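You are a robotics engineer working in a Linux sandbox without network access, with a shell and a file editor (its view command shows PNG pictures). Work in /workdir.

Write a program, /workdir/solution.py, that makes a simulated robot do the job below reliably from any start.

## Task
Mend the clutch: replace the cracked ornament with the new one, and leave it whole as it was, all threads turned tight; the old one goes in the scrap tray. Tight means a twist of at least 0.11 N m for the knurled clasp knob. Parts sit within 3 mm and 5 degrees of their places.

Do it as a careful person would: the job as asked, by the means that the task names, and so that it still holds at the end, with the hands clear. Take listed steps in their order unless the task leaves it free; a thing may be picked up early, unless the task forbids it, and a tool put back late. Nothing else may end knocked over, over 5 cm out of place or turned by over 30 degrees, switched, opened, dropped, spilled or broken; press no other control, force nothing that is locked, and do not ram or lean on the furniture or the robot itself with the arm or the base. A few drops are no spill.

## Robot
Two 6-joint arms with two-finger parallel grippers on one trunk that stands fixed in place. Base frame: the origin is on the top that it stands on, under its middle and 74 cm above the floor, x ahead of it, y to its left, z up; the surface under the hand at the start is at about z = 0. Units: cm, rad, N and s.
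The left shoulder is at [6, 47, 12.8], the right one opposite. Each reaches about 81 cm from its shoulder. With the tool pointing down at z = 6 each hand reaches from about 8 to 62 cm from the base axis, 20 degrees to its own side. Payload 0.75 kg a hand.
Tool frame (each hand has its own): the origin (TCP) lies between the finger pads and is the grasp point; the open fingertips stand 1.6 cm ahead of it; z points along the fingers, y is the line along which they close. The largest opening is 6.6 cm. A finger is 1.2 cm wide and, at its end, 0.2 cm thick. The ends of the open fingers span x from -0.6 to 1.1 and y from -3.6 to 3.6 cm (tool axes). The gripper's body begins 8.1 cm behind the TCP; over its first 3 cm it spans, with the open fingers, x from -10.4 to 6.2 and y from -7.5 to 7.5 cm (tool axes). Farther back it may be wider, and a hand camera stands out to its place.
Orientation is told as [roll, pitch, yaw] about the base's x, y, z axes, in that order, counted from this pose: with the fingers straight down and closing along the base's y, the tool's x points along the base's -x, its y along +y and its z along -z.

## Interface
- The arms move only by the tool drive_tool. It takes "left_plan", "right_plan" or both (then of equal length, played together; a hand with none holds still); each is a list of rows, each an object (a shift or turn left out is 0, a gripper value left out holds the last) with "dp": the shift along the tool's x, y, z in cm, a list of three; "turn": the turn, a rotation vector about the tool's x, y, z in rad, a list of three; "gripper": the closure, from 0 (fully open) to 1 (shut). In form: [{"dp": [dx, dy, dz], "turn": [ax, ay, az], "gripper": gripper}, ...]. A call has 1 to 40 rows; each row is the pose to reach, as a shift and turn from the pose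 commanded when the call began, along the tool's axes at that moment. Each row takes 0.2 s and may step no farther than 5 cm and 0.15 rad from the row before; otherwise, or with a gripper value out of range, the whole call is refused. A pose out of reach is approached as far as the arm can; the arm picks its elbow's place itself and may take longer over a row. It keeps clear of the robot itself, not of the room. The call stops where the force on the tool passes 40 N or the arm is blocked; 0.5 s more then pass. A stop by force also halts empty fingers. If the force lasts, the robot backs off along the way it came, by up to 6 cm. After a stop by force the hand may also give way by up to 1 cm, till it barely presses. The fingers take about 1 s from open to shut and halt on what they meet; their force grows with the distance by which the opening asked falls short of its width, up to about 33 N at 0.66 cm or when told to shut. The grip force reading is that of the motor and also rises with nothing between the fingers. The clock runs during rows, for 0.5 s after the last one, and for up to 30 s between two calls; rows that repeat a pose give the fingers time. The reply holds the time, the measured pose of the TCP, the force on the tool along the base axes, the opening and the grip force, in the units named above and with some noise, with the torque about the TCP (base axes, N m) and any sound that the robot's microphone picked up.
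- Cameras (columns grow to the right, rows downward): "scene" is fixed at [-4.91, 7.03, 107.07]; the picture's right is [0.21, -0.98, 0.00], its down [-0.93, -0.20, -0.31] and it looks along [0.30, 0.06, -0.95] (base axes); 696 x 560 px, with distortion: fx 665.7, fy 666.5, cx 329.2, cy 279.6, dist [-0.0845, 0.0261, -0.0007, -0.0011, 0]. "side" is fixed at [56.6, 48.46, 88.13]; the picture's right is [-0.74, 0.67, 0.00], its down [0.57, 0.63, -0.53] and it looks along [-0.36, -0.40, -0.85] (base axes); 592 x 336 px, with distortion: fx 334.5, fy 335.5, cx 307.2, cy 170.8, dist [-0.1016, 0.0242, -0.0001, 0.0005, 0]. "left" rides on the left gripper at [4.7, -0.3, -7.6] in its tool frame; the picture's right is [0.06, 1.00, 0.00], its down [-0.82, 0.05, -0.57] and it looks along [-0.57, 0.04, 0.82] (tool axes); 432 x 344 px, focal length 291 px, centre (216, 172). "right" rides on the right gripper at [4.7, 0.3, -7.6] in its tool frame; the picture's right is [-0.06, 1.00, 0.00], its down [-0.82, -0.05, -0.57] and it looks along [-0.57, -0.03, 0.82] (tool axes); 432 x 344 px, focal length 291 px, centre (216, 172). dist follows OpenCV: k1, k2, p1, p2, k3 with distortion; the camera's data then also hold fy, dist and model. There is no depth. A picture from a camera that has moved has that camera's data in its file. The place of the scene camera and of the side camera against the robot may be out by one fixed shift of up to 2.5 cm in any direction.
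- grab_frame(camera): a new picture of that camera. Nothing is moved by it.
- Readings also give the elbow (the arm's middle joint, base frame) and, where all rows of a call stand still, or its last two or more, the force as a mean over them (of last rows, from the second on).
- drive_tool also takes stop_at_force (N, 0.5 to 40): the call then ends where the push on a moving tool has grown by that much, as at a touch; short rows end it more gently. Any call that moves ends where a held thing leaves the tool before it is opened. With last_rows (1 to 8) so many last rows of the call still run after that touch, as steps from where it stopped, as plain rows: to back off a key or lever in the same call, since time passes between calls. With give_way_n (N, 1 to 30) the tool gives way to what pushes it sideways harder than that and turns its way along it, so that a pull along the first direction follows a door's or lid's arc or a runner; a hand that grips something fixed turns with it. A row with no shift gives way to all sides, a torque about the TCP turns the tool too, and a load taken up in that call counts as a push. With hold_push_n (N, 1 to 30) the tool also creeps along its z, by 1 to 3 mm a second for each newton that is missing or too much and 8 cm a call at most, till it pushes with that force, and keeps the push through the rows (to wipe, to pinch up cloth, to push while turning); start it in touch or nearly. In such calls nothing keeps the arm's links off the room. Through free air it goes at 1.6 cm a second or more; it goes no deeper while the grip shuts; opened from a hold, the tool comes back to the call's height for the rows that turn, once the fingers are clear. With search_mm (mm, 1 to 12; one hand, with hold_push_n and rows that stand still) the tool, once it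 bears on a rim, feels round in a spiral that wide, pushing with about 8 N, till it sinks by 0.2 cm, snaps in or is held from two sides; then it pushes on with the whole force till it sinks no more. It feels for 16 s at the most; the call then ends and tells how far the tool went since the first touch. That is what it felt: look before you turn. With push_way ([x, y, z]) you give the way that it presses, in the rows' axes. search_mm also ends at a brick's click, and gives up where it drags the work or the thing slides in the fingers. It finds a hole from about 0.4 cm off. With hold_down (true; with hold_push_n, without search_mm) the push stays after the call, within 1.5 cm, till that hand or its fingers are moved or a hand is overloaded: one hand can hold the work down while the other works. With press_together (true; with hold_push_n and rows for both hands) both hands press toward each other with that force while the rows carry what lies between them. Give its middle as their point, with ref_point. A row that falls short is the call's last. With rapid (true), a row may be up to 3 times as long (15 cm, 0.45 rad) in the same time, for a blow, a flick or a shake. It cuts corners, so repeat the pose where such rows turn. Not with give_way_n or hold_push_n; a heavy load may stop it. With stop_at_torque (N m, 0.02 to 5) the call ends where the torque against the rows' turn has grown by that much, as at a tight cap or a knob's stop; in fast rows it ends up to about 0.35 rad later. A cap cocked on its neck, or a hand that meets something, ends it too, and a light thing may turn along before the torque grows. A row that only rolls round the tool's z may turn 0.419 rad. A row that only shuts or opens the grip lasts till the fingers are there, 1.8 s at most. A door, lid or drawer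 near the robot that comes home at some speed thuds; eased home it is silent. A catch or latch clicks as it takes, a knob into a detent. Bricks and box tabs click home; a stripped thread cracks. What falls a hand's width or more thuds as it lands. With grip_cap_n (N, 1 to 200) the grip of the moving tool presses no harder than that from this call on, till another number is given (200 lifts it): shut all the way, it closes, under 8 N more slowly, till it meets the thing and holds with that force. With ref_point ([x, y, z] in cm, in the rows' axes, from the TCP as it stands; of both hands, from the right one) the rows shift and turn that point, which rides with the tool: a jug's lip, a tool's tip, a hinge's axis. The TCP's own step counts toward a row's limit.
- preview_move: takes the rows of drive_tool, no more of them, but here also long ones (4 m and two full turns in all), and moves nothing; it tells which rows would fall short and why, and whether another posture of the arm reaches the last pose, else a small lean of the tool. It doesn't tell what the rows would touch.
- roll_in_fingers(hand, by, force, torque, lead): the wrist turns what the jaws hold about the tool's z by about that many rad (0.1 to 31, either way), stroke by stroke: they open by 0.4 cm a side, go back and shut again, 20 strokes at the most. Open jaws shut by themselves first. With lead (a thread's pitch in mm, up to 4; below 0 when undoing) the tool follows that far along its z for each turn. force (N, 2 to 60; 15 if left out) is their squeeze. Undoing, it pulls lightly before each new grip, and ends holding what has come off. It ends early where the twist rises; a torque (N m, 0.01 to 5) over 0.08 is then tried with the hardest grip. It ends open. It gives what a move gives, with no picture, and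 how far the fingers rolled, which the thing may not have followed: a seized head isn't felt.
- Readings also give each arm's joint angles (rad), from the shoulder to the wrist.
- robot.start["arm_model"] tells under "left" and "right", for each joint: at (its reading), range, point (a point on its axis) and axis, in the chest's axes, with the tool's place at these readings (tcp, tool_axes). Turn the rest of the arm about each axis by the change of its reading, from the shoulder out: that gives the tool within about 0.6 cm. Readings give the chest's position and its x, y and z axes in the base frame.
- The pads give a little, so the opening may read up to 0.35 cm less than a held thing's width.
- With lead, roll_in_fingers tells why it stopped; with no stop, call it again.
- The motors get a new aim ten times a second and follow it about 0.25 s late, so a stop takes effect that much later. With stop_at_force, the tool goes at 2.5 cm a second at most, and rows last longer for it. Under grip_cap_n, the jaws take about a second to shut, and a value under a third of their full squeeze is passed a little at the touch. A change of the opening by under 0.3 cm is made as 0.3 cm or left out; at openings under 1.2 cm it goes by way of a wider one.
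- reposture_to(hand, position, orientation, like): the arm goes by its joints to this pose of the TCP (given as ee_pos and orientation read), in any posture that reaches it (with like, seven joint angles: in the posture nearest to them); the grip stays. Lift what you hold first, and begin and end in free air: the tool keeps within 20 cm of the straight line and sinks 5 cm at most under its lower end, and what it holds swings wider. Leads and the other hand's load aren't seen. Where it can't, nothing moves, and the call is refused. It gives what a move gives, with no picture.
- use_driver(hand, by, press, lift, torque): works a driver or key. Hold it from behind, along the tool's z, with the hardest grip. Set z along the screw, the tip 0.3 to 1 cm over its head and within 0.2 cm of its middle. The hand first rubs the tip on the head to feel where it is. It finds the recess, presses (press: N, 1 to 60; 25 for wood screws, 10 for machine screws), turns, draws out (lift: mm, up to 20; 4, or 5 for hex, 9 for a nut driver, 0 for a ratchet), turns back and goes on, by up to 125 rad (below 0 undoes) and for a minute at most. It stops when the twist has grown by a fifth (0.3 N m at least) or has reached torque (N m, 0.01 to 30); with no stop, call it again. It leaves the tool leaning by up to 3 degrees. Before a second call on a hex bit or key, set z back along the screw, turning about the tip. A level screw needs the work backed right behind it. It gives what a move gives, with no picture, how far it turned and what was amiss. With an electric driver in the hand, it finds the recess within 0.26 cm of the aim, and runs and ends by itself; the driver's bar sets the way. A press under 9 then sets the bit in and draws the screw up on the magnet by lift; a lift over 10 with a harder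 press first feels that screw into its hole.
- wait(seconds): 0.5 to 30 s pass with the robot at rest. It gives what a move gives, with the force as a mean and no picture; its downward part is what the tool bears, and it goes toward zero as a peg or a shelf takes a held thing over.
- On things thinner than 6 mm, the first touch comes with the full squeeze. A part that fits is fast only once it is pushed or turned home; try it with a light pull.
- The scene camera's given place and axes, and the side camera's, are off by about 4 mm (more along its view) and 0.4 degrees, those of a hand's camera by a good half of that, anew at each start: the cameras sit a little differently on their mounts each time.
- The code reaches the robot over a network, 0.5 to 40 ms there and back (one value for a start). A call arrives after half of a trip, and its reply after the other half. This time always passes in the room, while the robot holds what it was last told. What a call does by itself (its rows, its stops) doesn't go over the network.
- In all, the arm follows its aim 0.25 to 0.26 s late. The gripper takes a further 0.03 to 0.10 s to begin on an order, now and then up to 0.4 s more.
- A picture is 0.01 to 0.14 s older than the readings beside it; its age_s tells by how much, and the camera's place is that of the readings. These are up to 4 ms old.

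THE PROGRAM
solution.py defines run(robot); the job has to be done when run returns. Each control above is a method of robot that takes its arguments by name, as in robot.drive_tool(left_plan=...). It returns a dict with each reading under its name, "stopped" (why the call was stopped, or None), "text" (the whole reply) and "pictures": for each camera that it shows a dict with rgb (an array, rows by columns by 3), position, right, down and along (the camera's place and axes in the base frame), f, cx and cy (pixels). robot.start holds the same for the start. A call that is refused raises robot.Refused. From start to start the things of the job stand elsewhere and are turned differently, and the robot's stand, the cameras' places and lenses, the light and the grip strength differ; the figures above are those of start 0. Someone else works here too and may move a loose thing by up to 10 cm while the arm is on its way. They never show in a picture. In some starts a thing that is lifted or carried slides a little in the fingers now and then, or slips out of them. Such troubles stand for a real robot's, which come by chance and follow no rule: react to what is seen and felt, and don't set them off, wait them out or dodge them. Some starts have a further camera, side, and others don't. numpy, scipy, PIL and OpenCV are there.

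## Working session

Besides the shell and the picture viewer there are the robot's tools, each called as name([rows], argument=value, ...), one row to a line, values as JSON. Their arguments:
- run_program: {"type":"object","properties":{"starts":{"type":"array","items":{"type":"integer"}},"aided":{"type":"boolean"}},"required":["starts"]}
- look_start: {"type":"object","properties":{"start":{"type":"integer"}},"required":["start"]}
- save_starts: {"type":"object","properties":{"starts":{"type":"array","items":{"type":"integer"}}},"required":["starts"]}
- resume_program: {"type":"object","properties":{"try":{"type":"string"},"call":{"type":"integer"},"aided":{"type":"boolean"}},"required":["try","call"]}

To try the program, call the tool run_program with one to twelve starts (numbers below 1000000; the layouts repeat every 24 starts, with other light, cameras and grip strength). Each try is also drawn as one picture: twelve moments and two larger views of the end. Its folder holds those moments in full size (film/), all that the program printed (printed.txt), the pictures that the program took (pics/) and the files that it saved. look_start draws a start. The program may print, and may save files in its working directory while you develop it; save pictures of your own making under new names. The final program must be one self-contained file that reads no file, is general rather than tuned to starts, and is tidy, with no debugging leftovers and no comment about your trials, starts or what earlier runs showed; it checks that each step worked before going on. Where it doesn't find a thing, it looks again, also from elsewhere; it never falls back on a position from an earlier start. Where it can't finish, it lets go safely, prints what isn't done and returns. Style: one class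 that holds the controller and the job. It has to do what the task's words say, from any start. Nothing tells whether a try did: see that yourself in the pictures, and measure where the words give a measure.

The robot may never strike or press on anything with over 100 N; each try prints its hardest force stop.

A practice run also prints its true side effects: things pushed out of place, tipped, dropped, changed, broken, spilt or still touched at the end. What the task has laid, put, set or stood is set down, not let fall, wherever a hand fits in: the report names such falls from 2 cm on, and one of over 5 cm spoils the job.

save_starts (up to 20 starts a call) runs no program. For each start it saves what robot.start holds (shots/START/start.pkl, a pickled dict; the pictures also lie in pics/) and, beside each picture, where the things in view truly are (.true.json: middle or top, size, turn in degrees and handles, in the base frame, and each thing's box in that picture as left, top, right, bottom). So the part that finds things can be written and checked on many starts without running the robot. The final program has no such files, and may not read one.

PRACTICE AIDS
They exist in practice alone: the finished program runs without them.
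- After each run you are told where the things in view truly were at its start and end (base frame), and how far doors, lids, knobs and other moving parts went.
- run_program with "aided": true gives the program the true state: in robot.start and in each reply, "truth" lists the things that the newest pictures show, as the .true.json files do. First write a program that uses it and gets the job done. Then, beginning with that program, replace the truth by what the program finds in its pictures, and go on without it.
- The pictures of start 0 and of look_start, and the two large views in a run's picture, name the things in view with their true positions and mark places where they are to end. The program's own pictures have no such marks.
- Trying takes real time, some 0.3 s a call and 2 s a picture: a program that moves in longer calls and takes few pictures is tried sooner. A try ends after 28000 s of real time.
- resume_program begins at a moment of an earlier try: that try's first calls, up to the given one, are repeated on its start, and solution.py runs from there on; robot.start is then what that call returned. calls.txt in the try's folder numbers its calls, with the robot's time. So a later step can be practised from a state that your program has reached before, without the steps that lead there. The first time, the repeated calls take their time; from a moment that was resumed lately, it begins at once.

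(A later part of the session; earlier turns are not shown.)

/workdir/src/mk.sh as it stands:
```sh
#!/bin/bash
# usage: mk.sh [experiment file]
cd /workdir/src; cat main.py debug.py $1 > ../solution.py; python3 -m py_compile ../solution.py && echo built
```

```bash
cd /workdir; sed -n 760,1120p src/main.py
```

```text
    def travel(self, arm, target):
        """Go up, over and down to a pose, by way of open ground where the straight line is tight."""
        goal, here = posture(arm, target), self.angles(arm) + arm.offsets
        if goal is None:
            raise RuntimeError(f'the {arm.name} arm does not reach that far')
        up, over = self.aloft(arm, here), self.aloft(arm, goal)
        routes = [[goal]] * bool(norm((target - self.tool(arm))[:2, 3]) < 4) + [[up, over, goal]]
        for share in (0.5, 0.8):
            point = (forward(arm, up) * (1 - share) + forward(arm, over) * share)[:3, 3]
            between = posture(arm, hand_pose((22, *point[1:]), bearing(arm, point), 0.3))
            routes += [[up, between, over, goal]] if between is not None else []

        def room(route):
            path = [angles for leg in zip([here] + route, route) for angles in line(arm, *leg, 2)]
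            return round(min(min(1.5, self.clearance(arm, angles), 20 * slack(arm, angles)) for angles in path), 1)

        for angles in max(routes, key=room):
            if abs(angles - here).max() > 0.01:
                self.move(arm, angles)
                here = angles

    def park(self, *arms):
        for arm in arms:
            if abs(self.angles(arm) + arm.offsets - arm.home).max() > 0.15:
                self.travel(arm, forward(arm, arm.home))

    def use(self, arm):
        """Clear the way for an arm, and calibrate it when it is first needed."""
        self.park(*(other for other in self.arms if other is not arm))
        if arm.clutch is None and self.clutch is not None:
            self.calibrate(arm)

    def face(self, arm, point, distance, turn=0.0, steep=False):
        """Point the hand's camera at a point, from about `turn` off the arm's own direction."""
        held = apply(arm.mount, (0, -distance * (0.3 if steep else 0.08), distance))

        def wish(yaw):
            return -0.6 * abs(yaw - bearing(arm, point) - turn) - 3 * lean * steep

        choices = []
        for lean in (-0.2, 0, 0.2, 0.4)[not steep:]:
            choices.append((*self.choose_yaw(arm, point, lean, held, wish=wish), lean))
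        merit, yaw, lean = max(choices)
        if merit == -np.inf:
            raise RuntimeError(f'the {arm.name} hand cannot look there')
        self.travel(arm, hand_pose(point, yaw, lean, held))

    # Seeing from afar

    def fixed_view(self, camera, height):
        """A fresh map of the work area at a height, from a fixed camera."""
        picture = self.grab(camera)
        return overhead(picture, pose(self.skew) @ camera_pose(picture), (25, 0, height), 48, 0.15)

    def hand_view(self, arm, point, height):
        """A fresh map round a point at a height, from a hand's camera."""
        return overhead(self.grab(arm.name), self.tool(arm) @ arm.mount, (*point[:2], arm.floor + height), 26, 0.15)

    def views(self, height, near):
        """One map after another: from the fixed cameras, then from the hands, near a point first."""
        self.park(*self.arms)
        for camera in self.cameras:
            yield self.fixed_view(camera, height)
        lookouts = np.array(list(product((8, 22, 38), (-27, -9, 9, 27), [height])))
        for point in sorted(lookouts, key=lambda point: norm((point - near)[:2])):
            arm = next((arm for arm in self.arms if arm.part), self.nearest(point))
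            self.use(arm)
            try:
                self.face(arm, point, 30)
            except RuntimeError:
                continue
            yield self.hand_view(arm, point, height)

    def search(self, name, height, near, detect):
        """What `detect` first makes out on one map after another."""
        for view in self.views(height, (20, 0, 0) if near is None else near):
            found = detect(view)
            if found is not None:
                return found
        raise RuntimeError(f'the {name} is not to be seen')

    def find(self, part):
        """Look for a part on the table, and note its place."""
        def detect(view):
            points = patches(view, part)
            on_clutch = hidden(points, view.eye, raised(self.clutch, -1)[:3, 3], (4, 4, 6))
            points = points[~on_clutch & (norm(points, axis=1) < 65)]
            return min(points, key=lambda point: 0 if part.place is None else norm(point - part.place), default=None)

        part.place = self.search(part.name, HALF_HEIGHT, part.place, detect)

    def find_tray(self):
        self.tray = self.search('tray', TRAY_RIM, None if self.tray is None else self.tray[:3, 3], tray_on)

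    def map_table(self):
        """Map the bare table and the things of paper that stand on it."""
        self.park(*self.arms)
        table = self.fixed_view('scene', 0)
        paper = cv2.morphologyEx(coloured(table, 'paper'), cv2.MORPH_OPEN, disc(table, 1.0))
        bare = cv2.morphologyEx(coloured(table, 'wood'), cv2.MORPH_CLOSE, disc(table, 0.3))
        table.from_paper = cv2.distanceTransform(1 - paper, cv2.DIST_L2, 3) * table.cell
        table.room = cv2.distanceTransform(bare, cv2.DIST_L2, 3) * table.cell
        self.table = table

    def free_spot(self, arm, part, lean):
        """A roomy place on the bare table, near the clutch, for a part to wait."""
        points = self.table.points[::14, ::14].reshape(-1, 3) + (0, 0, arm.floor + HALF_HEIGHT)
        room = self.look_up(self.table.room, points)
        for other in (self.knob, self.old, self.new):
            if other is not part and other.place is not None:
                room = np.minimum(room, norm((points - other.place)[:, :2], axis=1) - 2)
        room = np.minimum(room, box_distance(points, self.tray, (*TRAY_HALF, 50)))
        reach = norm((points - self.nearest(self.clutch[:3, 3]).points[0])[:, :2], axis=1)
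        merits = (np.minimum(room, 7) - 0.15 * norm((points - self.clutch[:3, 3])[:, :2], axis=1)
                  - 0.3 * np.maximum(abs(reach - 36) - 10, 0))
        for point in points[np.argsort(-merits)[:200]]:
            if self.choose_yaw(arm, point, lean, part.grip, 4.5)[0] > 1.4 - abs(lean):
                return point
        raise RuntimeError('there is no free place on the table')

    # Seeing from close by

    def calibrate(self, arm):
        """Find the camera's place on the hand, the joints' offsets and the clutch's place."""
        self.open_to(arm, FULL_OPENING)
        picture = self.grab(arm.name)
        fingers = fit_edges(picture, -channels(picture).max(0) / 8, finger_edges,
                            lambda x: inv(nudged(arm.mount, x)), spread((0.15, 0.15, 0.3), 0.004), (16, 8, 4, 2, 2))
        mount_doubt = spread((0.15, 0.15, 0.3), 0.004)
        if fingers.share > 0.6:
            arm.mount, mount_doubt = nudged(arm.mount, fingers.x), fingers.covariance + spread(0.03, 0.001)
        prior = block_diag(spread(0.012, 0.05), mount_doubt, spread((3, 3, 0.5), (0.003, 0.003, 0.2)))
        good = 0
        for turn, distance in ((0, 24), (1.0, 19), (-1.0, 19), (0.5, 27), (-0.5, 22), (1.5, 22)):
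            self.face(arm, self.clutch[:3, 3], distance, turn)
            good += self.watch_clutch(arm) if good else self.first_sight(arm, prior)
            if good == 3:
                arm.floor = arm.clutch[2, 3] - PLATE_HEIGHT
                return
        arm.clutch = None
        raise RuntimeError(f'the {arm.name} camera does not make out the clutch')

    def fit_clutch(self, arm, picture, clutch, prior, widths, start=None):
        """Fit changes of the joint offsets, the camera's place and the clutch's pose to a picture."""
        _, green, blue = channels(picture)
        outlines = [project(picture, apply(inv(arm.mount), finger(side, self.opening(arm)))) for side in (-1, 1)]
        fingers = cv2.dilate(cv2.fillPoly(0 * blue, np.int32(outlines), 1), np.ones((7, 7)))
        angles = self.angles(arm) + arm.offsets

        def usable(points, pixels):
            clear = sample(fingers, pixels) == 0
            if arm.part:
                middle = apply(inv(arm.mount), arm.held[:3, 3])
                clear &= ~hidden(points, np.zeros(3), middle, arm.part.width / 2 + 0.3)
            return clear

        def place(x):
            return inv(forward(arm, angles + x[:6]) @ nudged(arm.mount, x[6:12])) @ nudged(clutch, x[12:])

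        return fit_edges(picture, (blue - green) / 8, clutch_edges, place, prior, widths, start, usable)

    def adopt(self, arm, clutch, fit):
        """Take over a fit of the clutch if it is a good one, and tell whether it was."""
        if fit.share < 0.6 or fit.hits < 35:
            return False
        arm.offsets = arm.offsets + fit.x[:6]
        arm.mount = nudged(arm.mount, fit.x[6:12])
        arm.clutch = self.clutch = nudged(clutch, fit.x[12:])
        arm.doubt = fit.covariance
        return True

    def first_sight(self, arm, prior):
        """Make out the clutch with an arm whose wrist may still be off by several degrees."""
        picture, tries = self.grab(arm.name), []
        yaw = np.arctan2(self.clutch[1, 0], self.clutch[0, 0])
        for roll, pitch, flip in product((0, -0.06, 0.06), (0, -0.06, 0.06), (0, np.pi)):
            offsets, clutch = np.array([0, 0, 0, roll, pitch, 0]), pose(self.clutch[:3, 3], (0, 0, yaw + flip))
            camera = forward(arm, self.angles(arm) + arm.offsets + offsets) @ arm.mount
            view = overhead(picture, camera, apply(clutch, (0, 0, TOP)), 18, 0.15)
            change = inv(clutch) @ clutch_on(view, yaw + flip + np.linspace(-0.2, 0.2, 11), -np.inf)
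            start = np.r_[offsets, np.zeros(6), change[:3, 3], turn_of(change)]
            tries.append((clutch, self.fit_clutch(arm, picture, clutch, prior, (8, 5, 3, 2, 2), start)))
        return self.adopt(arm, *max(tries, key=lambda entry: entry[1].hits * entry[1].share))

    def watch_clutch(self, arm, picture=None, touched=False):
        """Bring the clutch's pose up to date; it has some play in its holder."""
        picture = picture or self.grab(arm.name)
        play = spread(0.25, 0.015) if touched else spread(0.04, 0.002)
        prior = arm.doubt + block_diag(np.zeros((12, 12)), play)
        fits = [self.fit_clutch(arm, picture, arm.clutch, prior, widths)
                for widths in ((4, 3, 2, 2), (12, 8, 5, 3, 2, 2), (24, 16, 8, 5, 3, 2, 2))]
        return self.adopt(arm, arm.clutch, max(fits, key=lambda fit: fit.hits))

    def fit_part(self, arm, picture, part, guess, prior):
        """Fit a part's pose in the tool frame, from a guess at it; gives its frame, a score and if it is good."""
        red, green, blue = channels(picture)
        image = 40 * (red - blue) / (red + blue + 30) if part is self.knob else ((green + blue) / 2 - red) / 6

        def usable(points, _pixels):
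            return abs(apply(arm.mount, points)[:, 1]) < (self.opening(arm) / 2 - 0.05 if arm.part else np.inf)

        def place(x):
            return inv(arm.mount) @ nudged(guess, x)

        fits = [fit_edges(picture, image, lambda eye: part_edges(part, eye), place, prior, widths, usable=usable)
                for widths in ((5, 3, 2, 2), (16, 10, 6, 4, 2, 2), (30, 20, 10, 6, 4, 2, 2))]
        fit = max(fits, key=lambda fit: fit.hits)
        found = SimpleNamespace(frame=nudged(guess, fit.x), score=fit.hits + len(fit.miss), share=fit.share,
                                good=fit.share > 0.45 and fit.hits > 25)
        eye = inv(place(fit.x))[:3, 3]
        if part is self.knob and -0.94 < eye[2] / norm(eye) < -0.5:
            found.score += 70 if hole_contrast(picture, place(fit.x)) > 1.5 else -70
        if part is self.new:
            starts = [np.r_[fit.x[:3] + depth * eye / 10,
                            turn_of(pose(turn=tilt * guess[1, :3]) @ pose(turn=(0, 0, spin * STONE_STEP)))]
                      for depth in (-0.3, 0, 0.3) for spin in np.arange(-0.5, 0.5, 1 / 16)
                      for tilt in (np.arange(-0.6, 0.65, 0.1) if arm.part else [0])]
            fit = fit_stones(picture, image, place, prior + spread(0, (0, 0, 1)), starts)
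            found.score += 4 * fit.hits
            if fit.share > 0.55 and fit.hits > 10:
                found.frame, found.good = nudged(guess, fit.x), True
            elif arm.part:
                found.good = False
        return found

    def watch_held(self, arm, picture):
        """Measure anew how the part sits in the fingers; the ornaments swivel between them."""
        if arm.part is self.new:
            found = self.fit_part(arm, picture, arm.part, arm.held, spread(0.3, 0.2))
        else:
            found = self.fit_part(arm, picture, arm.part, arm.gripped, spread(0.2, 0.01))
        if found.good:
            arm.held = found.frame
        return found.good

    def watch_both(self, arm, touched=False):
        """Measure the held part and the clutch in one picture; tells whether both were made out."""
        picture = self.grab(arm.name)
        return self.watch_held(arm, picture) & self.watch_clutch(arm, picture, touched)

    def fit_resting(self, arm, picture, part, guess):
        """Fit the pose of a part that lies on the table; if it stands, it stands straight."""
        rock = 0.002 if guess[2, 2] > 0.9 else 0.06
        axes = np.kron(np.eye(2), guess[:3, :3])
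        prior = axes.T @ spread((0.4, 0.4, 0.25), (rock, rock, 0.3)) @ axes
        found = self.fit_part(arm, picture, part, inv(self.tool(arm)) @ guess, prior)
        found.frame = self.tool(arm) @ found.frame
        return found

    def spot(self, arm, part):
        """Note where and which way up a part lies; tells whether it was seen.

        The first look takes in the surroundings; the second is from above, where the outlines differ most.
        """
        scores = 20.0 * (np.arange(len(part.rests)) == 0)
        turn = next(part.turns)
        for distance, steep in ((20, False), (14, True)):
            expected = np.r_[part.place[:2], arm.floor + HALF_HEIGHT]
            self.face(arm, expected, distance, turn, steep)
            picture = self.grab(arm.name)
            view = overhead(picture, self.tool(arm) @ arm.mount, expected, 14, 0.08)
            point = min(patches(view, part, expected), key=lambda point: norm(point - expected), default=None)
            if point is None:
                return False
            fits = [self.fit_resting(arm, picture, part, pose((*point[:2], arm.floor)) @ rest) for rest in part.rests]
            scores += [fit.score for fit in fits]
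            found = fits[scores.argmax()]
            part.rest, part.place = found.frame, found.frame[:3, 3]
        return found.good

    def stays(self, arm, part):
        """Measure a spotted part's place anew; tells whether it still lies there."""
        found = self.fit_resting(arm, self.grab(arm.name), part, part.rest)
        if found.share < 0.25 or norm((found.frame - part.rest)[:2, 3]) > 0.8:
            return False
        part.rest, part.place = found.frame, found.frame[:3, 3]
        return True

    def height_on_stud(self, arm, part):
        """How high above its seat a part sits on the stud, or None if it is not seen there."""
        for turn in (0, 0.8):
            self.face(arm, self.seat(arm, part)[:3, 3], 15, turn)
            picture = self.grab(arm.name)
            if self.watch_clutch(arm, picture, True):
                guess = inv(self.tool(arm)) @ self.seat(arm, part, 0.2)
                found = self.fit_part(arm, picture, part, guess, spread((0.05, 0.05, 0.3), 0.01))
                miss = (inv(guess) @ found.frame)[:3, 3]
                if found.good and norm(miss[:2]) < 0.5:
                    return miss[2] + 0.2
        return None

    # Handling

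    def seat(self, arm, part, height=0.0):
        """The pose of a part on the stud, `height` above its seat."""
        return arm.clutch @ pose((0, 0, part.seat + height))

    def reach_table(self, arm, part, target):
        """Put the open fingers round a spotted part; tells whether it is still there."""
        expected = part.place
        self.travel(arm, raised(target, 3))
        self.settle(arm, raised(target, 3), 0.3)
        if not self.stays(arm, part):
            return False
        self.settle(arm, pose(part.place - expected) @ raised(target, 1))
        self.slide(arm, apply(inv(target), expected), pose(part.place), 0, 0.12, 0.4)
        return self.stays(arm, part)

    def pick_up(self, arm, part, lean):
        """Take a part off the table and lift it a little; tells whether the hand now has it.

        A part that has moved is only looked up, and an overturned one only turned toward standing.
        """
        self.use(arm)
        self.open_to(arm, FULL_OPENING)
        expected = part.place
        if not self.spot(arm, part):
            raise RuntimeError(f'the {part.name} is not where it was')
        if norm((part.place - expected)[:2]) > 3 or not self.plan(part, [part.place], [arm], [lean]):
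            return False
        standing = part is self.old or part.rest[2, 2] > 0.9
        if standing:
            target = self.grip_pose(arm, part, part.place, lean)
        else:
            target, release = self.righting_grip(arm, part)
        if not self.reach_table(arm, part, target):
            self.shift(arm, 3)
            return False
        self.grasp(arm, part, pose(part.place) if standing else part.rest)
        self.shift(arm, 3)
        if not standing:
            self.set_aside(arm, release)
        elif part is not self.old and not self.watch_held(arm, self.grab(arm.name)):
            raise RuntimeError(f'the {part.name} does not sit well in the fingers')
        return standing

    def hover(self, arm, point, lean):
        """Bring the held part to just above a point."""
        target = raised(self.grip_pose(arm, arm.part, point, lean, arm.held[:3, 3]), 3.5)
        self.travel(arm, target)
        self.settle(arm, target, 0.4)

    def put_down(self, arm, point):
        """Lower the held part till it rests at the point below it, let go and rise."""
        part = arm.part
        self.slide(arm, arm.held[:3, 3], pose(point), -1.5, 0.4, 0.4)
        frame = self.tool(arm) @ arm.held
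        if frame[2, 2] < 0.5:
            self.shift(arm, 0, -1.5 * frame[:2, 2])  # on its rim: roll it on toward its foot
        part.place = frame[:3, 3]
        self.open_to(arm, part.width + 1.6)
        self.shift(arm, 5)

    def set_aside(self, arm, lean=None):
        """Put the held part on a free place of the table, standing unless another lean is asked for."""
        if lean is None:
            lean = np.clip(np.arctan2(-arm.gripped[0, 2], -arm.gripped[2, 2]), *LOWEST_LEANS)
        point = self.free_spot(arm, arm.part, lean)
        self.hover(arm, point, lean)
        self.put_down(arm, point)
```

```bash
cd /workdir; sed -n 1120,1440p src/main.py; cat src/debug.py
```

```text
        self.put_down(arm, point)

    def fetch(self, part, goal, arms, leans=LEANS):
        """Pick a part off the table in a way that suits a goal, if need be by way of a free place."""
        for _ in range(12):
            plan = self.plan(part, [part.place, goal], arms, leans)
            first = plan or self.plan(part, [part.place], self.arms)
            if not first:
                break
            if self.pick_up(first.arm, part, first.lean):
                if plan:
                    return plan
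                self.set_aside(first.arm)
        raise RuntimeError(f'no arm can take the {part.name} there')

    def reach_stud(self, arm, part, lean, height=0.0):
        """Put the open fingers round a part that sits on the stud."""
        self.open_to(arm, FULL_OPENING)
        origin = self.seat(arm, part, height)
        target = self.grip_pose(arm, part, origin[:3, 3], lean)
        self.travel(arm, raised(target, 3))
        if not self.watch_clutch(arm, touched=True):
            raise RuntimeError('the clutch is not made out from close by')
        self.settle(arm, pose((self.seat(arm, part, height) - origin)[:3, 3]) @ raised(target, 1.2))
        self.watch_clutch(arm)
        if not self.slide(arm, part.grip, self.seat(arm, part, height), 0):
            raise RuntimeError(f'the fingers do not get round the {part.name}')

    def lift_off(self, arm):
        """Draw the held part off the stud; tells whether it came, without the clutch."""
        middle, resting = arm.held[:3, 3], arm.clutch
        start = self.foot(arm)[2] + HALF_HEIGHT
        for rise in (0.6, STUD_LENGTH + HALF_HEIGHT + 0.9 - start):
            risen = self.slide(arm, middle, resting, start + rise, 0.15)
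            picture = self.grab(arm.name)
            self.watch_held(arm, picture)
            doubtful = not self.watch_clutch(arm, picture, True) and arm.part is self.knob
            if not risen or doubtful or (arm.clutch - resting)[2, 3] > 0.5 * rise:
                self.slide(arm, middle, resting, start - 0.1, 0.2)
                self.watch_clutch(arm, touched=True)
                return False
        arm.on_stud = False
        return True

    def offer(self, arm, yaw, lean):
        """Lower the held part onto the stud till it rests there."""
        part = arm.part

        def target(rise):
            middle = self.seat(arm, part, STUD_LENGTH + HALF_HEIGHT - part.seat + rise)[:3, 3]
            frame = hand_pose(middle, yaw, lean, arm.held[:3, 3])
            held = inv(arm.clutch) @ frame @ arm.held
            askew = np.cross(held[:3, 2], (0, 0, 1))
            if part is self.new:
                askew[2] = -np.angle(complex(*held[:2, 0]) ** 12) / 12
            return pose(middle, arm.clutch[:3, :3] @ askew) @ pose(-middle) @ frame

        def look(touched=False):
            if not self.watch_both(arm, touched):
                raise RuntimeError(f'the {part.name} and the stud are not made out')
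            if (inv(arm.gripped) @ arm.held)[2, 2] < np.cos(0.3):
                raise RuntimeError(f'the {part.name} has swivelled in the fingers')
            return apply(arm.held, (0, 0, -HALF_HEIGHT))

        self.travel(arm, target(3))
        for _ in range(4):
            look(True)
            self.settle(arm, target(1.8))
            self.slide(arm, look(), arm.clutch, STUD_LENGTH + 0.35)
            foot = look()
            self.centre(arm, foot, arm.clutch, 0.06)
            self.slide(arm, foot, arm.clutch, STUD_LENGTH - 0.5, 0.1, 0.18)
            foot = look(True)
            arm.on_stud = self.caught(arm)
            if arm.on_stud:
                return
            self.slide(arm, foot, arm.clutch, STUD_LENGTH + 1, 1.0, 0.4)
        raise RuntimeError(f'the {part.name} does not go onto the stud')

    def caught(self, arm):
        """Whether the stud has entered the part that was lowered onto it.

        The knob's distance from the camera is uncertain, but the height at which it rests is not.
        """
        foot = self.foot(arm)
        if arm.part is self.new:
            return foot[2] < STUD_LENGTH - 0.25 and norm(foot[:2]) < 0.3
        ray = (inv(arm.clutch) @ self.tool(arm) @ (arm.held - arm.mount))[:3, 3]
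        astray = norm((foot + ray * (self.knob.seat + THREAD_LENGTH - HALF_HEIGHT - foot[2]) / ray[2])[:2])
        if 0.18 < astray < 0.4:
            arm.gripped = pose((arm.held - arm.mount)[:3, 3] * (STUD_LENGTH - foot[2]) / ray[2]) @ arm.held
        return astray <= 0.18

    # Turning the knob

    def regrip(self, arm, angle, offset=0.1):
        """Open, roll the wrist to an angle and grip the knob again, `offset` off the tool's axis."""
        grip = (offset, 0, self.knob.grip[2])
        seat = self.seat(arm, self.knob, np.clip(self.undone / THREAD_ANGLE, 0, 1) * THREAD_LENGTH)
        self.open_to(arm, self.knob.width + 1.6)
        self.roll(arm, angle)
        if abs(apply(inv(seat) @ self.tool(arm), grip)[2]) > 0.25:
            self.slide(arm, grip, seat, 0, 0.2)
        self.centre(arm, grip, seat, 0.11)
        self.grasp(arm, self.knob, seat)

    def stroke(self, arm, angle, step=0.4, **options):
        """Turn the gripped knob by rolling the wrist to an angle; tells whether it got there."""
        before = self.angles(arm)[5]
        free = self.roll(arm, angle, step, **options)
        self.undone += self.angles(arm)[5] - before
        return free

    def start_thread(self, arm, yaw):
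        """Set the held knob on the stud and turn it in, till a light pull shows that it has taken."""
        for _ in range(3):
            self.offer(arm, yaw, 0)
            self.undone = THREAD_ANGLE
            self.shift(arm, -0.15)
            self.stroke(arm, max(arm.command[5] - np.pi, -WRIST_ROLL), 0.15, stop_at_torque=0.1)
            if not self.lift_off(arm):
                return
        raise RuntimeError('the thread does not take the knob')

    def tighten(self, arm):
        """Turn the knob on by small steps; returns the twist that it took, less the wrist's own."""
        self.open_to(arm, self.knob.width + 1.6)
        self.roll(arm, 1.0)
        drag = np.mean([self.roll(arm, 0.95 - 0.05 * count) * self.twist(arm) for count in range(6)])
        self.regrip(arm, arm.command[5], 0.3)
        twists = [0.0]
        for _ in range(16):
            self.stroke(arm, arm.command[5] - 0.05)
            twists.append(self.twist(arm) - drag)
            borne = np.convolve(twists, (0.5, 0.5)).max()
            if borne > AMPLY_TIGHT or twists[-1] < borne - 0.1:
                break
        return borne

    def screw_home(self, arm):
        """Turn the knob in till it bears well over the twist that counts as tight."""
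        wanted = AMPLY_TIGHT
        while self.undone > -0.4 * THREAD_ANGLE:
            self.regrip(arm, WRIST_ROLL)
            step = 0.4 if self.undone > 2 * WRIST_ROLL + 3 else 0.14
            if not self.stroke(arm, -WRIST_ROLL, step, stop_at_torque=0.1):
                wanted = max(wanted - 0.03, TIGHT)
                if self.tighten(arm) > wanted:
                    return
        self.undone = THREAD_ANGLE
        raise RuntimeError('the knob does not turn tight')

    # The job

    def survey(self, again):
        if again:
            self.cameras.reverse()
        self.map_table()
        seen = self.clutch = self.search('clutch', PLATE_HEIGHT + TOP, None, clutch_on)
        arm = self.nearest(self.clutch[:3, 3])
        self.find_tray()
        self.use(arm)
        self.skew = np.clip((arm.clutch - seen)[:3, 3] * (1, 1, 0), -3, 3)
        self.tray = pose(self.skew) @ self.tray
        self.table.points += self.skew

    def take_knob_off(self, again):
        knob, arm = self.knob, self.nearest(self.clutch[:3, 3])
        self.use(arm)
        if again and self.undone > THREAD_ANGLE and self.height_on_stud(arm, knob) is None:
            self.find(knob)
            return
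        self.reach_stud(arm, knob, 0, min(self.undone / THREAD_ANGLE, 1) * THREAD_LENGTH)
        if self.undone < 0.5:
            self.regrip(arm, arm.command[5] - 0.3, 0.3)
            self.stroke(arm, arm.command[5] + 0.6, 0.1)
        else:
            self.regrip(arm, arm.command[5])
        while self.undone < THREAD_ANGLE + 1.5 or not self.lift_off(arm):
            if self.undone > 2 * THREAD_ANGLE:
                self.undone = THREAD_ANGLE
                raise RuntimeError('the knob does not come off')
            self.regrip(arm, -WRIST_ROLL)
            self.stroke(arm, WRIST_ROLL)
        self.set_aside(arm)

    def scrap_old_ornament(self, again):
        old, arm = self.old, self.nearest(self.clutch[:3, 3])
        self.use(arm)
        if again and old.place is not None and self.height_on_stud(arm, old) is None:
            self.find_tray()
            self.find(old)
            if self.in_tray(old.place):
                return
            plan = self.fetch(old, self.tray[:3, 3] + (0, 0, HALF_HEIGHT), self.arms)
        else:
            plan = self.take_old_ornament_off()
        arm = plan.arm
        for margin in (1.2, 1.6, 2.0, 2.4):
            point = np.r_[self.tray[:2, 3], arm.floor + TRAY_FLOOR + HALF_HEIGHT]
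            self.hover(arm, point, plan.lean)
            if self.over_tray(arm, margin):
                break
            self.find_tray()
        else:
            raise RuntimeError('the tray does not keep still')
        self.put_down(arm, point)
        self.face(arm, point, 22)
        if not any(self.in_tray(point) for point in patches(self.hand_view(arm, point, TRAY_FLOOR + HALF_HEIGHT), old)):
            raise RuntimeError('the cracked ornament is not seen in the tray')

    def in_tray(self, points, margin=0.5):
        return box_distance(points, self.tray, (*TRAY_HALF, 50)) < -margin

    def over_tray(self, arm, margin):
        """Whether the hand's camera sees the tray within a margin of where it should be."""
        view = self.hand_view(arm, self.tray[:3, 3], TRAY_RIM)
        inside = self.in_tray(view.points, margin)
        outside = self.in_tray(view.points, -margin - 2) & ~self.in_tray(view.points, -margin)
        red, wood = coloured(view, 'red'), coloured(view, 'wood')
        amiss = (wood & inside | red & outside) & (view.tints[..., 2] > -0.7)
        return red[inside].mean() > 0.1 and not cv2.erode(amiss, disc(view, 0.3)).any()

    def take_old_ornament_off(self):
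        """Get the cracked ornament into a hand that can take it to the tray; returns the plan."""
        old = self.old
        start, goal = apply(self.clutch, (0, 0, old.seat)), self.tray[:3, 3] + (0, 0, HALF_HEIGHT)
        plan = self.plan(old, [start, goal], self.arms)
        first = plan or self.plan(old, [start], self.arms)
        if not first:
            raise RuntimeError('no arm can take the cracked ornament')
        self.use(first.arm)
        self.reach_stud(first.arm, old, first.lean)
        self.grasp(first.arm, old, self.seat(first.arm, old))
        if not self.lift_off(first.arm):
            raise RuntimeError('the cracked ornament sticks on the stud')
        if plan:
            return plan
        self.set_aside(first.arm)
        return self.fetch(old, goal, self.arms)

    def fit_new_ornament(self, again):
        new, arm = self.new, self.nearest(self.clutch[:3, 3])
        if again and new.place is not None:
            self.use(arm)
            if self.height_on_stud(arm, new) is not None:
                return
        self.find(new)
        plan = self.fetch(new, apply(self.clutch, (0, 0, new.seat)), self.arms)
        arm = plan.arm
        self.offer(arm, plan.yaws[1], plan.lean)
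        self.slide(arm, apply(arm.held, (0, 0, -HALF_HEIGHT)), arm.clutch, -0.5, 0.15)
        self.open_to(arm, new.width + 1.6)
        self.shift(arm, 4)
        height = self.height_on_stud(arm, new)
        if height is None or height > 0.4:
            raise RuntimeError('the new ornament is not seen on its seat')

    def put_knob_on(self, again):
        knob, arm = self.knob, self.nearest(self.clutch[:3, 3])
        self.use(arm)
        height = self.height_on_stud(arm, knob) if again else None
        if height is None:
            if again or knob.place is None:
                self.find(knob)
            plan = self.fetch(knob, apply(self.clutch, (0, 0, knob.seat)), [arm], [0])
            self.start_thread(arm, plan.yaws[1])
        else:
            self.undone = np.clip(self.undone, 0, THREAD_ANGLE)
            self.reach_stud(arm, knob, 0, height)
        self.screw_home(arm)
        self.open_to(arm, FULL_OPENING)
        self.shift(arm, 4)
        height = self.height_on_stud(arm, knob)
        if self.undone > 2 * np.pi and (height is None or height > 0.25):
            self.take_knob_off(False)
            raise RuntimeError('the knob jammed on its thread')

    def let_go(self):
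        """Get both hands empty and clear of the work without dropping anything."""
        for arm in self.arms:
            try:
                if arm.part and not arm.on_stud:
                    self.set_aside(arm)
            except RuntimeError as trouble:
                print(f'{trouble}.')
            try:
                if arm.part:
                    self.put_down(arm, (self.tool(arm) @ arm.held)[:3, 3] * (1, 1, 0))
                self.open_to(arm, FULL_OPENING)
                self.park(arm)
            except RuntimeError as trouble:
                print(f'{trouble}.')

    def mend(self):
        steps = [('find the clutch and the tray', self.survey),
                 ('take the knob off', self.take_knob_off),
                 ('put the cracked ornament in the tray', self.scrap_old_ornament),
                 ('fit the new ornament', self.fit_new_ornament),
                 ('screw the knob on tight', self.put_knob_on)]
        failures = 0
        while steps and failures < 10:
            try:
                steps[0][1](failures > 0)
                steps, failures = steps[1:], 0
            except RuntimeError as trouble:
                print(f'Could not {steps[0][0]}: {trouble}.')
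                failures += 1
                self.let_go()
                if failures % 3 == 0:
                    for arm in self.arms:
                        arm.clutch = None
        self.let_go()
        print('Not done: ' + '; '.join(name for name, _ in steps) + '.' if steps else 'The clutch is mended.')


def run(robot):
    ClutchMender(robot).mend()


# ================================================================ development wrapper
import pickle, sys, time, traceback
import builtins
TRACE = open('trace.txt', 'w')
def tr(*a): builtins.print(*a, file=TRACE, flush=True)
def print(*a): builtins.print(*a); tr(*a)
np.set_printoptions(precision=2, suppress=True, linewidth=200)
class Spy:
    def __init__(s, robot): s.r = robot; s.start = robot.start; s.Refused = robot.Refused; s.log = [('start', {}, robot.start)]; s.truth = {}; s.note(robot.start); s.t = 0
    def note(s, rep):
        for t in rep.get('truth', []):
            if 'centre' in t: s.truth[t['name']] = t
        s.t = rep.get('time', getattr(s, 't', 0))
    def __getattr__(s, name):
        def call(**k):
            rep = getattr(s.r, name)(**k); s.log.append((name, k, rep)); s.note(rep)
            if rep.get('stopped') or any('reach' in key or 'sound' in key or 'hear' in key for key in rep): (tr if 'torque grew' in str(rep.get('stopped')) else print)('      !!', len(s.log) - 1 - s.__dict__.get('extra', 0), name, rep.get('stopped'), [(key[:60], rep[key]) for key in rep if 'reach' in key or 'sound' in key or 'hear' in key])
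            return rep
        return call
def brief(v):
    if isinstance(v, SimpleNamespace):
        if hasattr(v, 'name'): return v.name
        return '{' + ' '.join(f'{k}={brief(x)}' for k, x in vars(v).items() if k not in ('covariance', 'tints', 'points', 'x')) + '}'
    if isinstance(v, np.ndarray): return f'T{v[:3, 3]}z{np.degrees(v[:2, 2]).round(1)}' if v.shape == (4, 4) else str(v) if v.size < 8 else '..'
    if isinstance(v, dict): return '..'
    if isinstance(v, (list, tuple)): return '[' + ','.join(brief(x) for x in v) + ']'
    if isinstance(v, (float, np.floating)): return f'{v:.2f}'
    return '..' if callable(v) else str(v)
FITS = []
_fit = fit_edges; _fs = fit_stones
def fit_edges(*a, **k):
    f = _fit(*a, **k); FITS.append(f); return f
def fit_stones(*a, **k):
    f = _fs(*a, **k); FITS[:] = [f]; return f
QUIET = set('fit_resting angles tool opening grab holds drive follow move shift clearance look_up choose_yaw broadside aloft seat make_arm fit_clutch adopt fit_part views steer open_to twist load ease foot nearest in_tray roll fixed_view hand_view'.split())
depth = [0]; SNAPS = {}
def trace(name, fn):
    def w(self, *a, **k):
        n = len(self.robot.log); depth[0] += 1; del FITS[:]; out = 'RAISED'
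        arm = a[0] if a and hasattr(a[0], 'mount') else None
        if name.startswith(('watch', 'spot', 'stays', 'first')) and arm is not None: self.robot.log.append(('state', {'name': name}, {'state': pickle.dumps(arm), 'args': brief(a[1:])})); self.robot.extra = getattr(self.robot, '__dict__').get('extra', 0) + 1
        n -= self.robot.__dict__.get('extra', 0) - (1 if name.startswith(('watch', 'spot', 'stays', 'first')) and arm is not None else 0)
        if depth[0] <= 4 and n - 1 not in SNAPS: SNAPS[n - 1] = pickle.dumps({k: v for k, v in vars(self).items() if k not in ('robot', 'table')} | {'reading': {k: v for k, v in self.reading.items() if k != 'pictures'}})
        try:
            out = fn(self, *a, **k); return out
        finally:
            depth[0] -= 1; s = ''; r = self.reading; T = self.robot.truth
            if name.startswith(('watch', 'spot', 'stays', 'first', 'height')) and FITS:
                f = max(FITS, key=lambda f: f.hits); s += f' hits {f.hits:.0f} share {f.share:.2f}'
            if name in ('watch_clutch', 'first_sight') and arm.clutch is not None: s += f' clutch {brief(arm.clutch)} sd {np.sqrt(np.diag(arm.doubt))[12:15]}'
            if name in ('spot', 'stays') and out is True:
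                tn = {'knob': 'knurled clasp knob', 'new ornament': 'ornament'}.get(a[1].name, a[1].name); s += f' rest {a[1].place} axis {a[1].rest[:3, 2]}' + (f' TRUE {T[tn]["centre"]} tilt {T[tn]["tilt"]}' if tn in T else '')
            if name == 'calibrate': s += f' dq {np.degrees(arm.offsets)} floor {arm.floor:.2f}'
            if name in ('watch_held', 'watch_clutch', 'slide', 'stroke', 'grasp', 'centre') and arm.part and arm.clutch is not None:
                rel = inv(arm.clutch) @ self.tool(arm) @ arm.held
                if name == 'watch_held': s += f' held {brief(arm.held)}'
                tn = {'knob': 'knurled clasp knob', 'new ornament': 'ornament'}.get(arm.part.name, arm.part.name)
                if norm(rel[:2, 3]) < 3:
                    s += f' rel {(self.tool(arm) @ arm.held - arm.clutch)[:3, 3]} tilt {np.degrees(np.arccos(min(rel[2, 2], 1))):.1f}'
                    if tn in T and 'box clutch' in T and 'truth' in r: s += f' TRUE {np.array(T[tn]["centre"]) - T["box clutch"]["centre"] - (0, 0, 4.1)} tilt {T[tn]["tilt"]} yaw {T[tn]["yaw"]} cl {T["box clutch"]["centre"]} {T["box clutch"]["tilt"]}'
                elif tn in T and 'truth' in r: s += f' TRUE {T[tn]["centre"]} tilt {T[tn]["tilt"]}'
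            if name in ('stroke', 'grasp'): s += f' undone {self.undone:.1f} tw {self.twist(arm):.2f} open {self.opening(arm)} F {r[arm.name + "_contact_force"]} M {r[arm.name + "_moment"]}'
            if name == 'settle': s += f' miss {(self.tool(arm) - a[1])[:3, 3]} {np.degrees(turn_of(inv(a[1]) @ self.tool(arm)))}'
            m = len(self.robot.log) - self.robot.__dict__.get('extra', 0)
            if out == 'RAISED' if isinstance(out, str) else name != 'centre' or sys._getframe(1).f_code.co_name != 'slide': (print if name == 'tighten' else tr)(f'{"  " * depth[0]}[{n}-{m - 1} t{self.robot.t:.0f}] {name}({",".join(brief(x) for x in a)}) -> {brief(out)}{s}')
    return w
for _n, _f in list(vars(ClutchMender).items()):
    if callable(_f) and not _n.startswith('_') and _n not in QUIET: setattr(ClutchMender, _n, trace(_n, _f))
def run(robot):
    spy = Spy(robot); t = time.time(); job = None
    try:
        if 'RESUME' in globals():
            job = ClutchMender.__new__(ClutchMender); job.robot = spy; vars(job).update(pickle.load(open(f'/workdir/runs/{RESUME[0]}/job.pkl', 'rb')))
            if len(RESUME) > 1: vars(job).update(pickle.loads(pickle.load(open(f'/workdir/runs/{RESUME[0]}/snaps.pkl', 'rb'))[RESUME[1]]))
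            fresh = ClutchMender(SimpleNamespace(start=pickle.load(open(f'/workdir/runs/{RESUME[0]}/log.pkl', 'rb'))[0][2])); spy.log[0] = ('start', {}, fresh.reading)
            for key in ('old', 'new', 'knob'): vars(getattr(job, key)).update({k: v for k, v in vars(getattr(fresh, key)).items() if k != 'place'})
        else: job = ClutchMender(spy)
        (experiment if 'experiment' in globals() else ClutchMender.mend)(job)
    except Exception: traceback.print_exc(); print(traceback.format_exc())
    print('real', round(time.time() - t), 'cpu', round(time.process_time()), 'sim', spy.t)
    pickle.dump(SNAPS, open('snaps.pkl', 'wb')); pickle.dump(spy.log, open('log.pkl', 'wb'))
    if job: pickle.dump({k: v for k, v in vars(job).items() if k != 'robot'}, open('job.pkl', 'wb'))
```

```bash
cd /workdir; cp src/main.py src/main_v7.py; src/mk.sh
```

```text
built
```

run_program(starts=[57,59,63,64,65,66,67,68,69,70,71,72], aided=true)

```text
start 57: the program ran to its end; ended at 510 s after 439 calls; force stops 0; side effects: none; picture: runs/029_start57/film.png
truly, at the start (base frame, cm): ornament middle [18.8, -4.8, 1.0], turned 50.0 degrees; knurled clasp knob middle [29.0, 0.0, 15.1], turned -90.0 degrees; cracked ornament middle [29.0, 0.0, 13.1], turned -90.0 degrees; scrap tray top [38.7, 32.8, 0.4], turned -83.0 degrees; box clutch middle [29.0, 0.0, 8.0], turned -90.0 degrees; scrap tray middle [38.7, 32.8, 1.3], turned -83.0 degrees; leaflet middle [68.6, 12.5, 13.3], turned -86.0 degrees
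truly, at the end (base frame, cm): ornament middle [29.0, 0.1, 13.1], turned -117.0 degrees; knurled clasp knob middle [29.0, 0.0, 15.1], turned 63.0 degrees; cracked ornament middle [38.9, 32.4, 1.4], turned -120.0 degrees; scrap tray top [38.7, 32.8, 0.4], turned -83.0 degrees; scrap tray middle [38.7, 32.8, 1.3], turned -83.0 degrees
      [393-409 t479] tighten(left) -> 0.15
      [417-431 t498] tighten(left) -> 0.27
The clutch is mended.
real 506 cpu 23 sim 509.9

start 59: the program ran to its end; ended at 447 s after 366 calls; force stops 0; side effects: none; picture: runs/029_start59/film.png
truly, at the start (base frame, cm): ornament middle [30.8, -15.4, 1.0], turned -24.0 degrees; knurled clasp knob middle [29.0, 10.0, 15.1], turned -90.0 degrees; cracked ornament middle [29.0, 10.0, 13.1], turned -90.0 degrees; scrap tray top [24.2, 35.5, 0.4], turned -68.0 degrees; box clutch middle [29.0, 10.0, 8.0], turned -90.0 degrees; scrap tray middle [24.2, 35.5, 1.3], turned -68.0 degrees; leaflet middle [61.0, 12.1, 13.3], turned -92.0 degrees
truly, at the end (base frame, cm): ornament middle [29.0, 10.0, 13.1], turned 22.0 degrees; knurled clasp knob middle [29.0, 10.0, 15.1], turned 52.0 degrees; cracked ornament middle [23.7, 34.7, 1.4], turned -115.0 degrees; scrap tray top [24.2, 35.5, 0.4], turned -68.0 degrees; scrap tray middle [24.2, 35.5, 1.3], turned -68.0 degrees; box clutch middle [29.0, 10.0, 8.0], turned -91.0 degrees
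      [346-359 t437] tighten(left) -> 0.32
The clutch is mended.
real 446 cpu 22 sim 446.8

start 63: the program ran to its end; ended at 432 s after 363 calls; force stops 0; side effects: none; picture: runs/029_start63/film.png
truly, at the start (base frame, cm): ornament middle [24.2, 23.3, 1.0], turned 167.0 degrees; knurled clasp knob middle [11.0, 10.0, 15.1], turned 90.0 degrees; cracked ornament middle [11.0, 10.0, 13.1], turned 90.0 degrees; scrap tray top [18.4, -19.5, 0.4], turned 57.0 degrees; scrap tray middle [18.4, -19.5, 1.3], turned 57.0 degrees
truly, at the end (base frame, cm): ornament middle [10.9, 10.1, 13.1], turned -151.0 degrees; knurled clasp knob middle [11.0, 10.1, 15.1], turned -85.0 degrees; cracked ornament middle [18.1, -19.6, 1.4], turned 7.0 degrees; scrap tray top [18.4, -19.5, 0.4], turned 57.0 degrees; scrap tray middle [18.4, -19.5, 1.3], turned 57.0 degrees; box clutch middle [11.0, 10.1, 8.0], turned 90.0 degrees
      [337-356 t422] tighten(left) -> 0.25
The clutch is mended.
real 433 cpu 20 sim 431.7

start 64: the program ran to its end; ended at 454 s after 378 calls; force stops 0; side effects: none; picture: runs/029_start64/film.png
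truly, at the start (base frame, cm): ornament middle [33.0, -17.1, 1.0], turned -160.0 degrees; knurled clasp knob middle [29.0, 0.0, 15.1], turned -90.0 degrees; cracked ornament middle [29.0, 0.0, 13.1], turned -90.0 degrees; scrap tray top [22.0, 22.8, 0.4], turned -79.0 degrees; box clutch middle [29.0, 0.0, 8.0], turned -90.0 degrees; scrap tray middle [22.0, 22.8, 1.3], turned -79.0 degrees; leaflet middle [58.2, 1.6, 13.3], turned -71.0 degrees
truly, at the end (base frame, cm): ornament middle [28.9, 0.0, 13.1], turned 147.0 degrees; knurled clasp knob middle [29.0, 0.0, 15.1], turned -82.0 degrees; cracked ornament middle [24.1, 21.1, 1.4], turned -151.0 degrees; scrap tray top [22.0, 22.8, 0.4], turned -79.0 degrees; scrap tray middle [22.0, 22.8, 1.3], turned -79.0 degrees
      [355-370 t443] tighten(right) -> 0.31
The clutch is mended.
real 456 cpu 24 sim 454.2

start 65: the program ran to its end; ended at 439 s after 357 calls; force stops 0; side effects: none; picture: runs/029_start65/film.png
truly, at the start (base frame, cm): ornament middle [21.2, 8.9, 1.0], turned 57.0 degrees; knurled clasp knob middle [11.0, 10.0, 15.1], turned 90.0 degrees; cracked ornament middle [11.0, 10.0, 13.1], turned 90.0 degrees; scrap tray top [1.6, -13.6, 0.4], turned 89.0 degrees; box clutch middle [11.0, 10.0, 8.0], turned 90.0 degrees
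truly, at the end (base frame, cm): ornament middle [11.0, 10.1, 13.1], turned 59.0 degrees; knurled clasp knob middle [11.0, 10.1, 15.1], turned -72.0 degrees; cracked ornament middle [1.7, -12.4, 1.4], turned 103.0 degrees; scrap tray top [1.6, -13.6, 0.4], turned 89.0 degrees; box clutch middle [11.0, 10.1, 8.0], turned 90.0 degrees
      !! 85 drive_tool stopped in row 7 (left hand): the held thing left the tool; the commanded pose is now the measured one [('heard', 'thud')]
Could not take the knob off: the knob slipped out of the fingers.
      [336-350 t430] tighten(left) -> 0.23
The clutch is mended.
real 452 cpu 25 sim 439.3

start 66: the program ran to its end; ended at 456 s after 378 calls; force stops 0; side effects: none; picture: runs/029_start66/film.png
truly, at the start (base frame, cm): ornament middle [33.5, -11.4, 1.0], turned 124.0 degrees; knurled clasp knob middle [24.0, 0.0, 15.1], turned -90.0 degrees; cracked ornament middle [24.0, 0.0, 13.1], turned -90.0 degrees; scrap tray top [40.6, 17.2, 0.4], turned -60.0 degrees; box clutch middle [24.0, 0.0, 8.0], turned -90.0 degrees; scrap tray middle [40.6, 17.2, 1.3], turned -60.0 degrees; leaflet middle [62.2, 7.4, 13.3], turned -93.0 degrees
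truly, at the end (base frame, cm): ornament middle [24.1, 0.0, 13.1], turned 90.0 degrees; knurled clasp knob middle [24.0, 0.0, 15.1], turned -92.0 degrees; cracked ornament middle [41.4, 17.5, 1.4], turned -114.0 degrees; scrap tray top [40.4, 17.1, 0.4], turned -60.0 degrees; scrap tray middle [40.4, 17.1, 1.3], turned -60.0 degrees; repair ticket middle [60.4, -33.0, 3.1], turned -90.0 degrees
      [355-370 t444] tighten(left) -> 0.26
The clutch is mended.
real 452 cpu 24 sim 455.6

start 67: the program ran to its end; ended at 448 s after 362 calls; force stops 0; side effects: none; picture: runs/029_start67/film.png
truly, at the start (base frame, cm): ornament middle [18.3, -28.3, 1.0], turned -76.0 degrees; knurled clasp knob middle [29.0, 0.0, 15.1], turned -90.0 degrees; cracked ornament middle [29.0, 0.0, 13.1], turned -90.0 degrees; scrap tray top [36.8, 31.1, 0.4], turned -102.0 degrees; box clutch middle [29.0, 0.0, 8.0], turned -90.0 degrees; leaflet middle [58.2, 6.6, 13.3], turned -81.0 degrees; scrap tray middle [36.8, 31.1, 1.3], turned -102.0 degrees
truly, at the end (base frame, cm): ornament middle [29.0, -0.1, 13.1], turned -122.0 degrees; knurled clasp knob middle [29.0, -0.1, 15.1], turned -85.0 degrees; cracked ornament middle [37.0, 30.8, 1.4], turned -88.0 degrees; scrap tray top [36.8, 31.1, 0.4], turned -102.0 degrees; scrap tray middle [36.8, 31.1, 1.3], turned -102.0 degrees
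      [340-354 t437] tighten(right) -> 0.27
The clutch is mended.
real 454 cpu 24 sim 447.8

start 68: the program ran to its end; ended at 478 s after 377 calls; force stops 0; side effects: none; picture: runs/029_start68/film.png
truly, at the start (base frame, cm): ornament middle [27.2, -21.2, 1.0], turned -13.0 degrees; knurled clasp knob middle [24.0, 5.0, 15.1], turned -90.0 degrees; cracked ornament middle [24.0, 5.0, 13.1], turned -90.0 degrees; scrap tray top [40.6, 32.2, 0.4], turned -59.0 degrees; box clutch middle [24.0, 5.0, 8.0], turned -90.0 degrees; scrap tray middle [40.6, 32.2, 1.3], turned -59.0 degrees; leaflet middle [64.1, 8.9, 13.3], turned -95.0 degrees
truly, at the end (base frame, cm): ornament middle [24.0, 4.9, 13.1], turned -62.0 degrees; knurled clasp knob middle [24.0, 4.9, 15.1], turned 68.0 degrees; cracked ornament middle [40.8, 32.2, 1.4], turned -116.0 degrees; scrap tray top [40.6, 32.2, 0.4], turned -59.0 degrees; scrap tray middle [40.6, 32.2, 1.3], turned -59.0 degrees; repair ticket middle [60.4, -28.0, 3.1], turned -90.0 degrees
      [350-370 t468] tighten(left) -> 0.19
The clutch is mended.
real 477 cpu 27 sim 477.8

start 69: the program ran to its end; ended at 502 s after 409 calls; force stops 0; side effects: none; picture: runs/029_start69/film.png
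truly, at the start (base frame, cm): ornament middle [22.1, -19.7, 1.0], turned -97.0 degrees; knurled clasp knob middle [29.0, 0.0, 15.1], turned -90.0 degrees; cracked ornament middle [29.0, 0.0, 13.1], turned -90.0 degrees; scrap tray top [39.4, 22.3, 0.4], turned -101.0 degrees; box clutch middle [29.0, 0.0, 8.0], turned -90.0 degrees; scrap tray middle [39.4, 22.3, 1.3], turned -101.0 degrees; leaflet middle [61.3, 6.3, 13.3], turned -79.0 degrees
truly, at the end (base frame, cm): ornament middle [29.0, 0.0, 13.1], turned 148.0 degrees; knurled clasp knob middle [29.0, 0.1, 15.1], turned 12.0 degrees; cracked ornament middle [39.5, 22.4, 1.4], turned 125.0 degrees; scrap tray top [39.4, 22.3, 0.4], turned -101.0 degrees; scrap tray middle [39.4, 22.3, 1.3], turned -101.0 degrees
      [385-401 t491] tighten(left) -> 0.22
The clutch is mended.
real 494 cpu 26 sim 502.2

start 70: the program ran to its end; ended at 480 s after 379 calls; force stops 0; side effects: none; picture: runs/029_start70/film.png
truly, at the start (base frame, cm): ornament middle [35.2, -7.8, 1.0], turned 77.0 degrees; knurled clasp knob middle [24.0, -5.0, 15.1], turned -90.0 degrees; cracked ornament middle [24.0, -5.0, 13.1], turned -90.0 degrees; scrap tray top [30.8, 27.5, 0.4], turned -92.0 degrees; box clutch middle [24.0, -5.0, 8.0], turned -90.0 degrees; scrap tray middle [30.8, 27.5, 1.3], turned -92.0 degrees; leaflet middle [57.5, 5.8, 13.3], turned -78.0 degrees
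truly, at the end (base frame, cm): ornament middle [24.0, -4.9, 13.1], turned -121.0 degrees; knurled clasp knob middle [24.0, -4.9, 15.1], turned -65.0 degrees; cracked ornament middle [31.7, 26.8, 1.4], turned -127.0 degrees; scrap tray top [30.8, 27.5, 0.4], turned -92.0 degrees; scrap tray middle [30.8, 27.5, 1.3], turned -92.0 degrees; repair ticket middle [60.4, -38.0, 3.1], turned -90.0 degrees; box clutch middle [24.0, -4.9, 8.0], turned -91.0 degrees
      [357-372 t470] tighten(right) -> 0.24
The clutch is mended.
real 479 cpu 27 sim 479.6

start 71: the program ran to its end; ended at 541 s after 453 calls; force stops 0; side effects: none; picture: runs/029_start71/film.png
truly, at the start (base frame, cm): ornament middle [40.5, -1.1, 1.0], turned -132.0 degrees; knurled clasp knob middle [29.0, 0.0, 15.1], turned -90.0 degrees; cracked ornament middle [29.0, 0.0, 13.1], turned -90.0 degrees; scrap tray top [31.4, 30.8, 0.4], turned -72.0 degrees; box clutch middle [29.0, 0.0, 8.0], turned -90.0 degrees; scrap tray middle [31.4, 30.8, 1.3], turned -72.0 degrees; leaflet middle [65.1, 11.3, 13.3], turned -100.0 degrees
truly, at the end (base frame, cm): ornament middle [29.1, 0.1, 13.1], turned -92.0 degrees; knurled clasp knob middle [29.0, 0.1, 15.1], turned -179.0 degrees; cracked ornament middle [30.9, 30.3, 1.4], turned -130.0 degrees; scrap tray top [31.4, 30.8, 0.4], turned -72.0 degrees; scrap tray middle [31.4, 30.8, 1.3], turned -72.0 degrees
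      [430-445 t530] tighten(right) -> 0.34
The clutch is mended.
real 517 cpu 28 sim 540.9

start 72: the program ran to its end; ended at 444 s after 356 calls; force stops 0; side effects: none; picture: runs/029_start72/film.png
truly, at the start (base frame, cm): ornament middle [36.8, -8.2, 1.0], turned -28.0 degrees; knurled clasp knob middle [19.0, 10.0, 15.1], turned -90.0 degrees; cracked ornament middle [19.0, 10.0, 13.1], turned -90.0 degrees; scrap tray top [30.2, 29.9, 0.4], turned -72.0 degrees; scrap tray middle [30.2, 29.9, 1.3], turned -72.0 degrees; box clutch middle [19.0, 10.0, 8.0], turned -90.0 degrees; leaflet middle [61.6, 14.7, 13.3], turned -95.0 degrees
truly, at the end (base frame, cm): ornament middle [18.9, 9.9, 13.1], turned 29.0 degrees; knurled clasp knob middle [18.9, 9.9, 15.1], turned 82.0 degrees; cracked ornament middle [30.1, 29.5, 1.4], turned -124.0 degrees; scrap tray top [30.2, 29.9, 0.4], turned -72.0 degrees; scrap tray middle [30.2, 29.9, 1.3], turned -72.0 degrees; box clutch middle [18.9, 9.9, 8.0], turned -90.0 degrees; repair ticket middle [55.4, -23.0, 3.1], turned -90.0 degrees
      [334-349 t434] tighten(left) -> 0.25
The clutch is mended.
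real 441 cpu 21 sim 443.8
```

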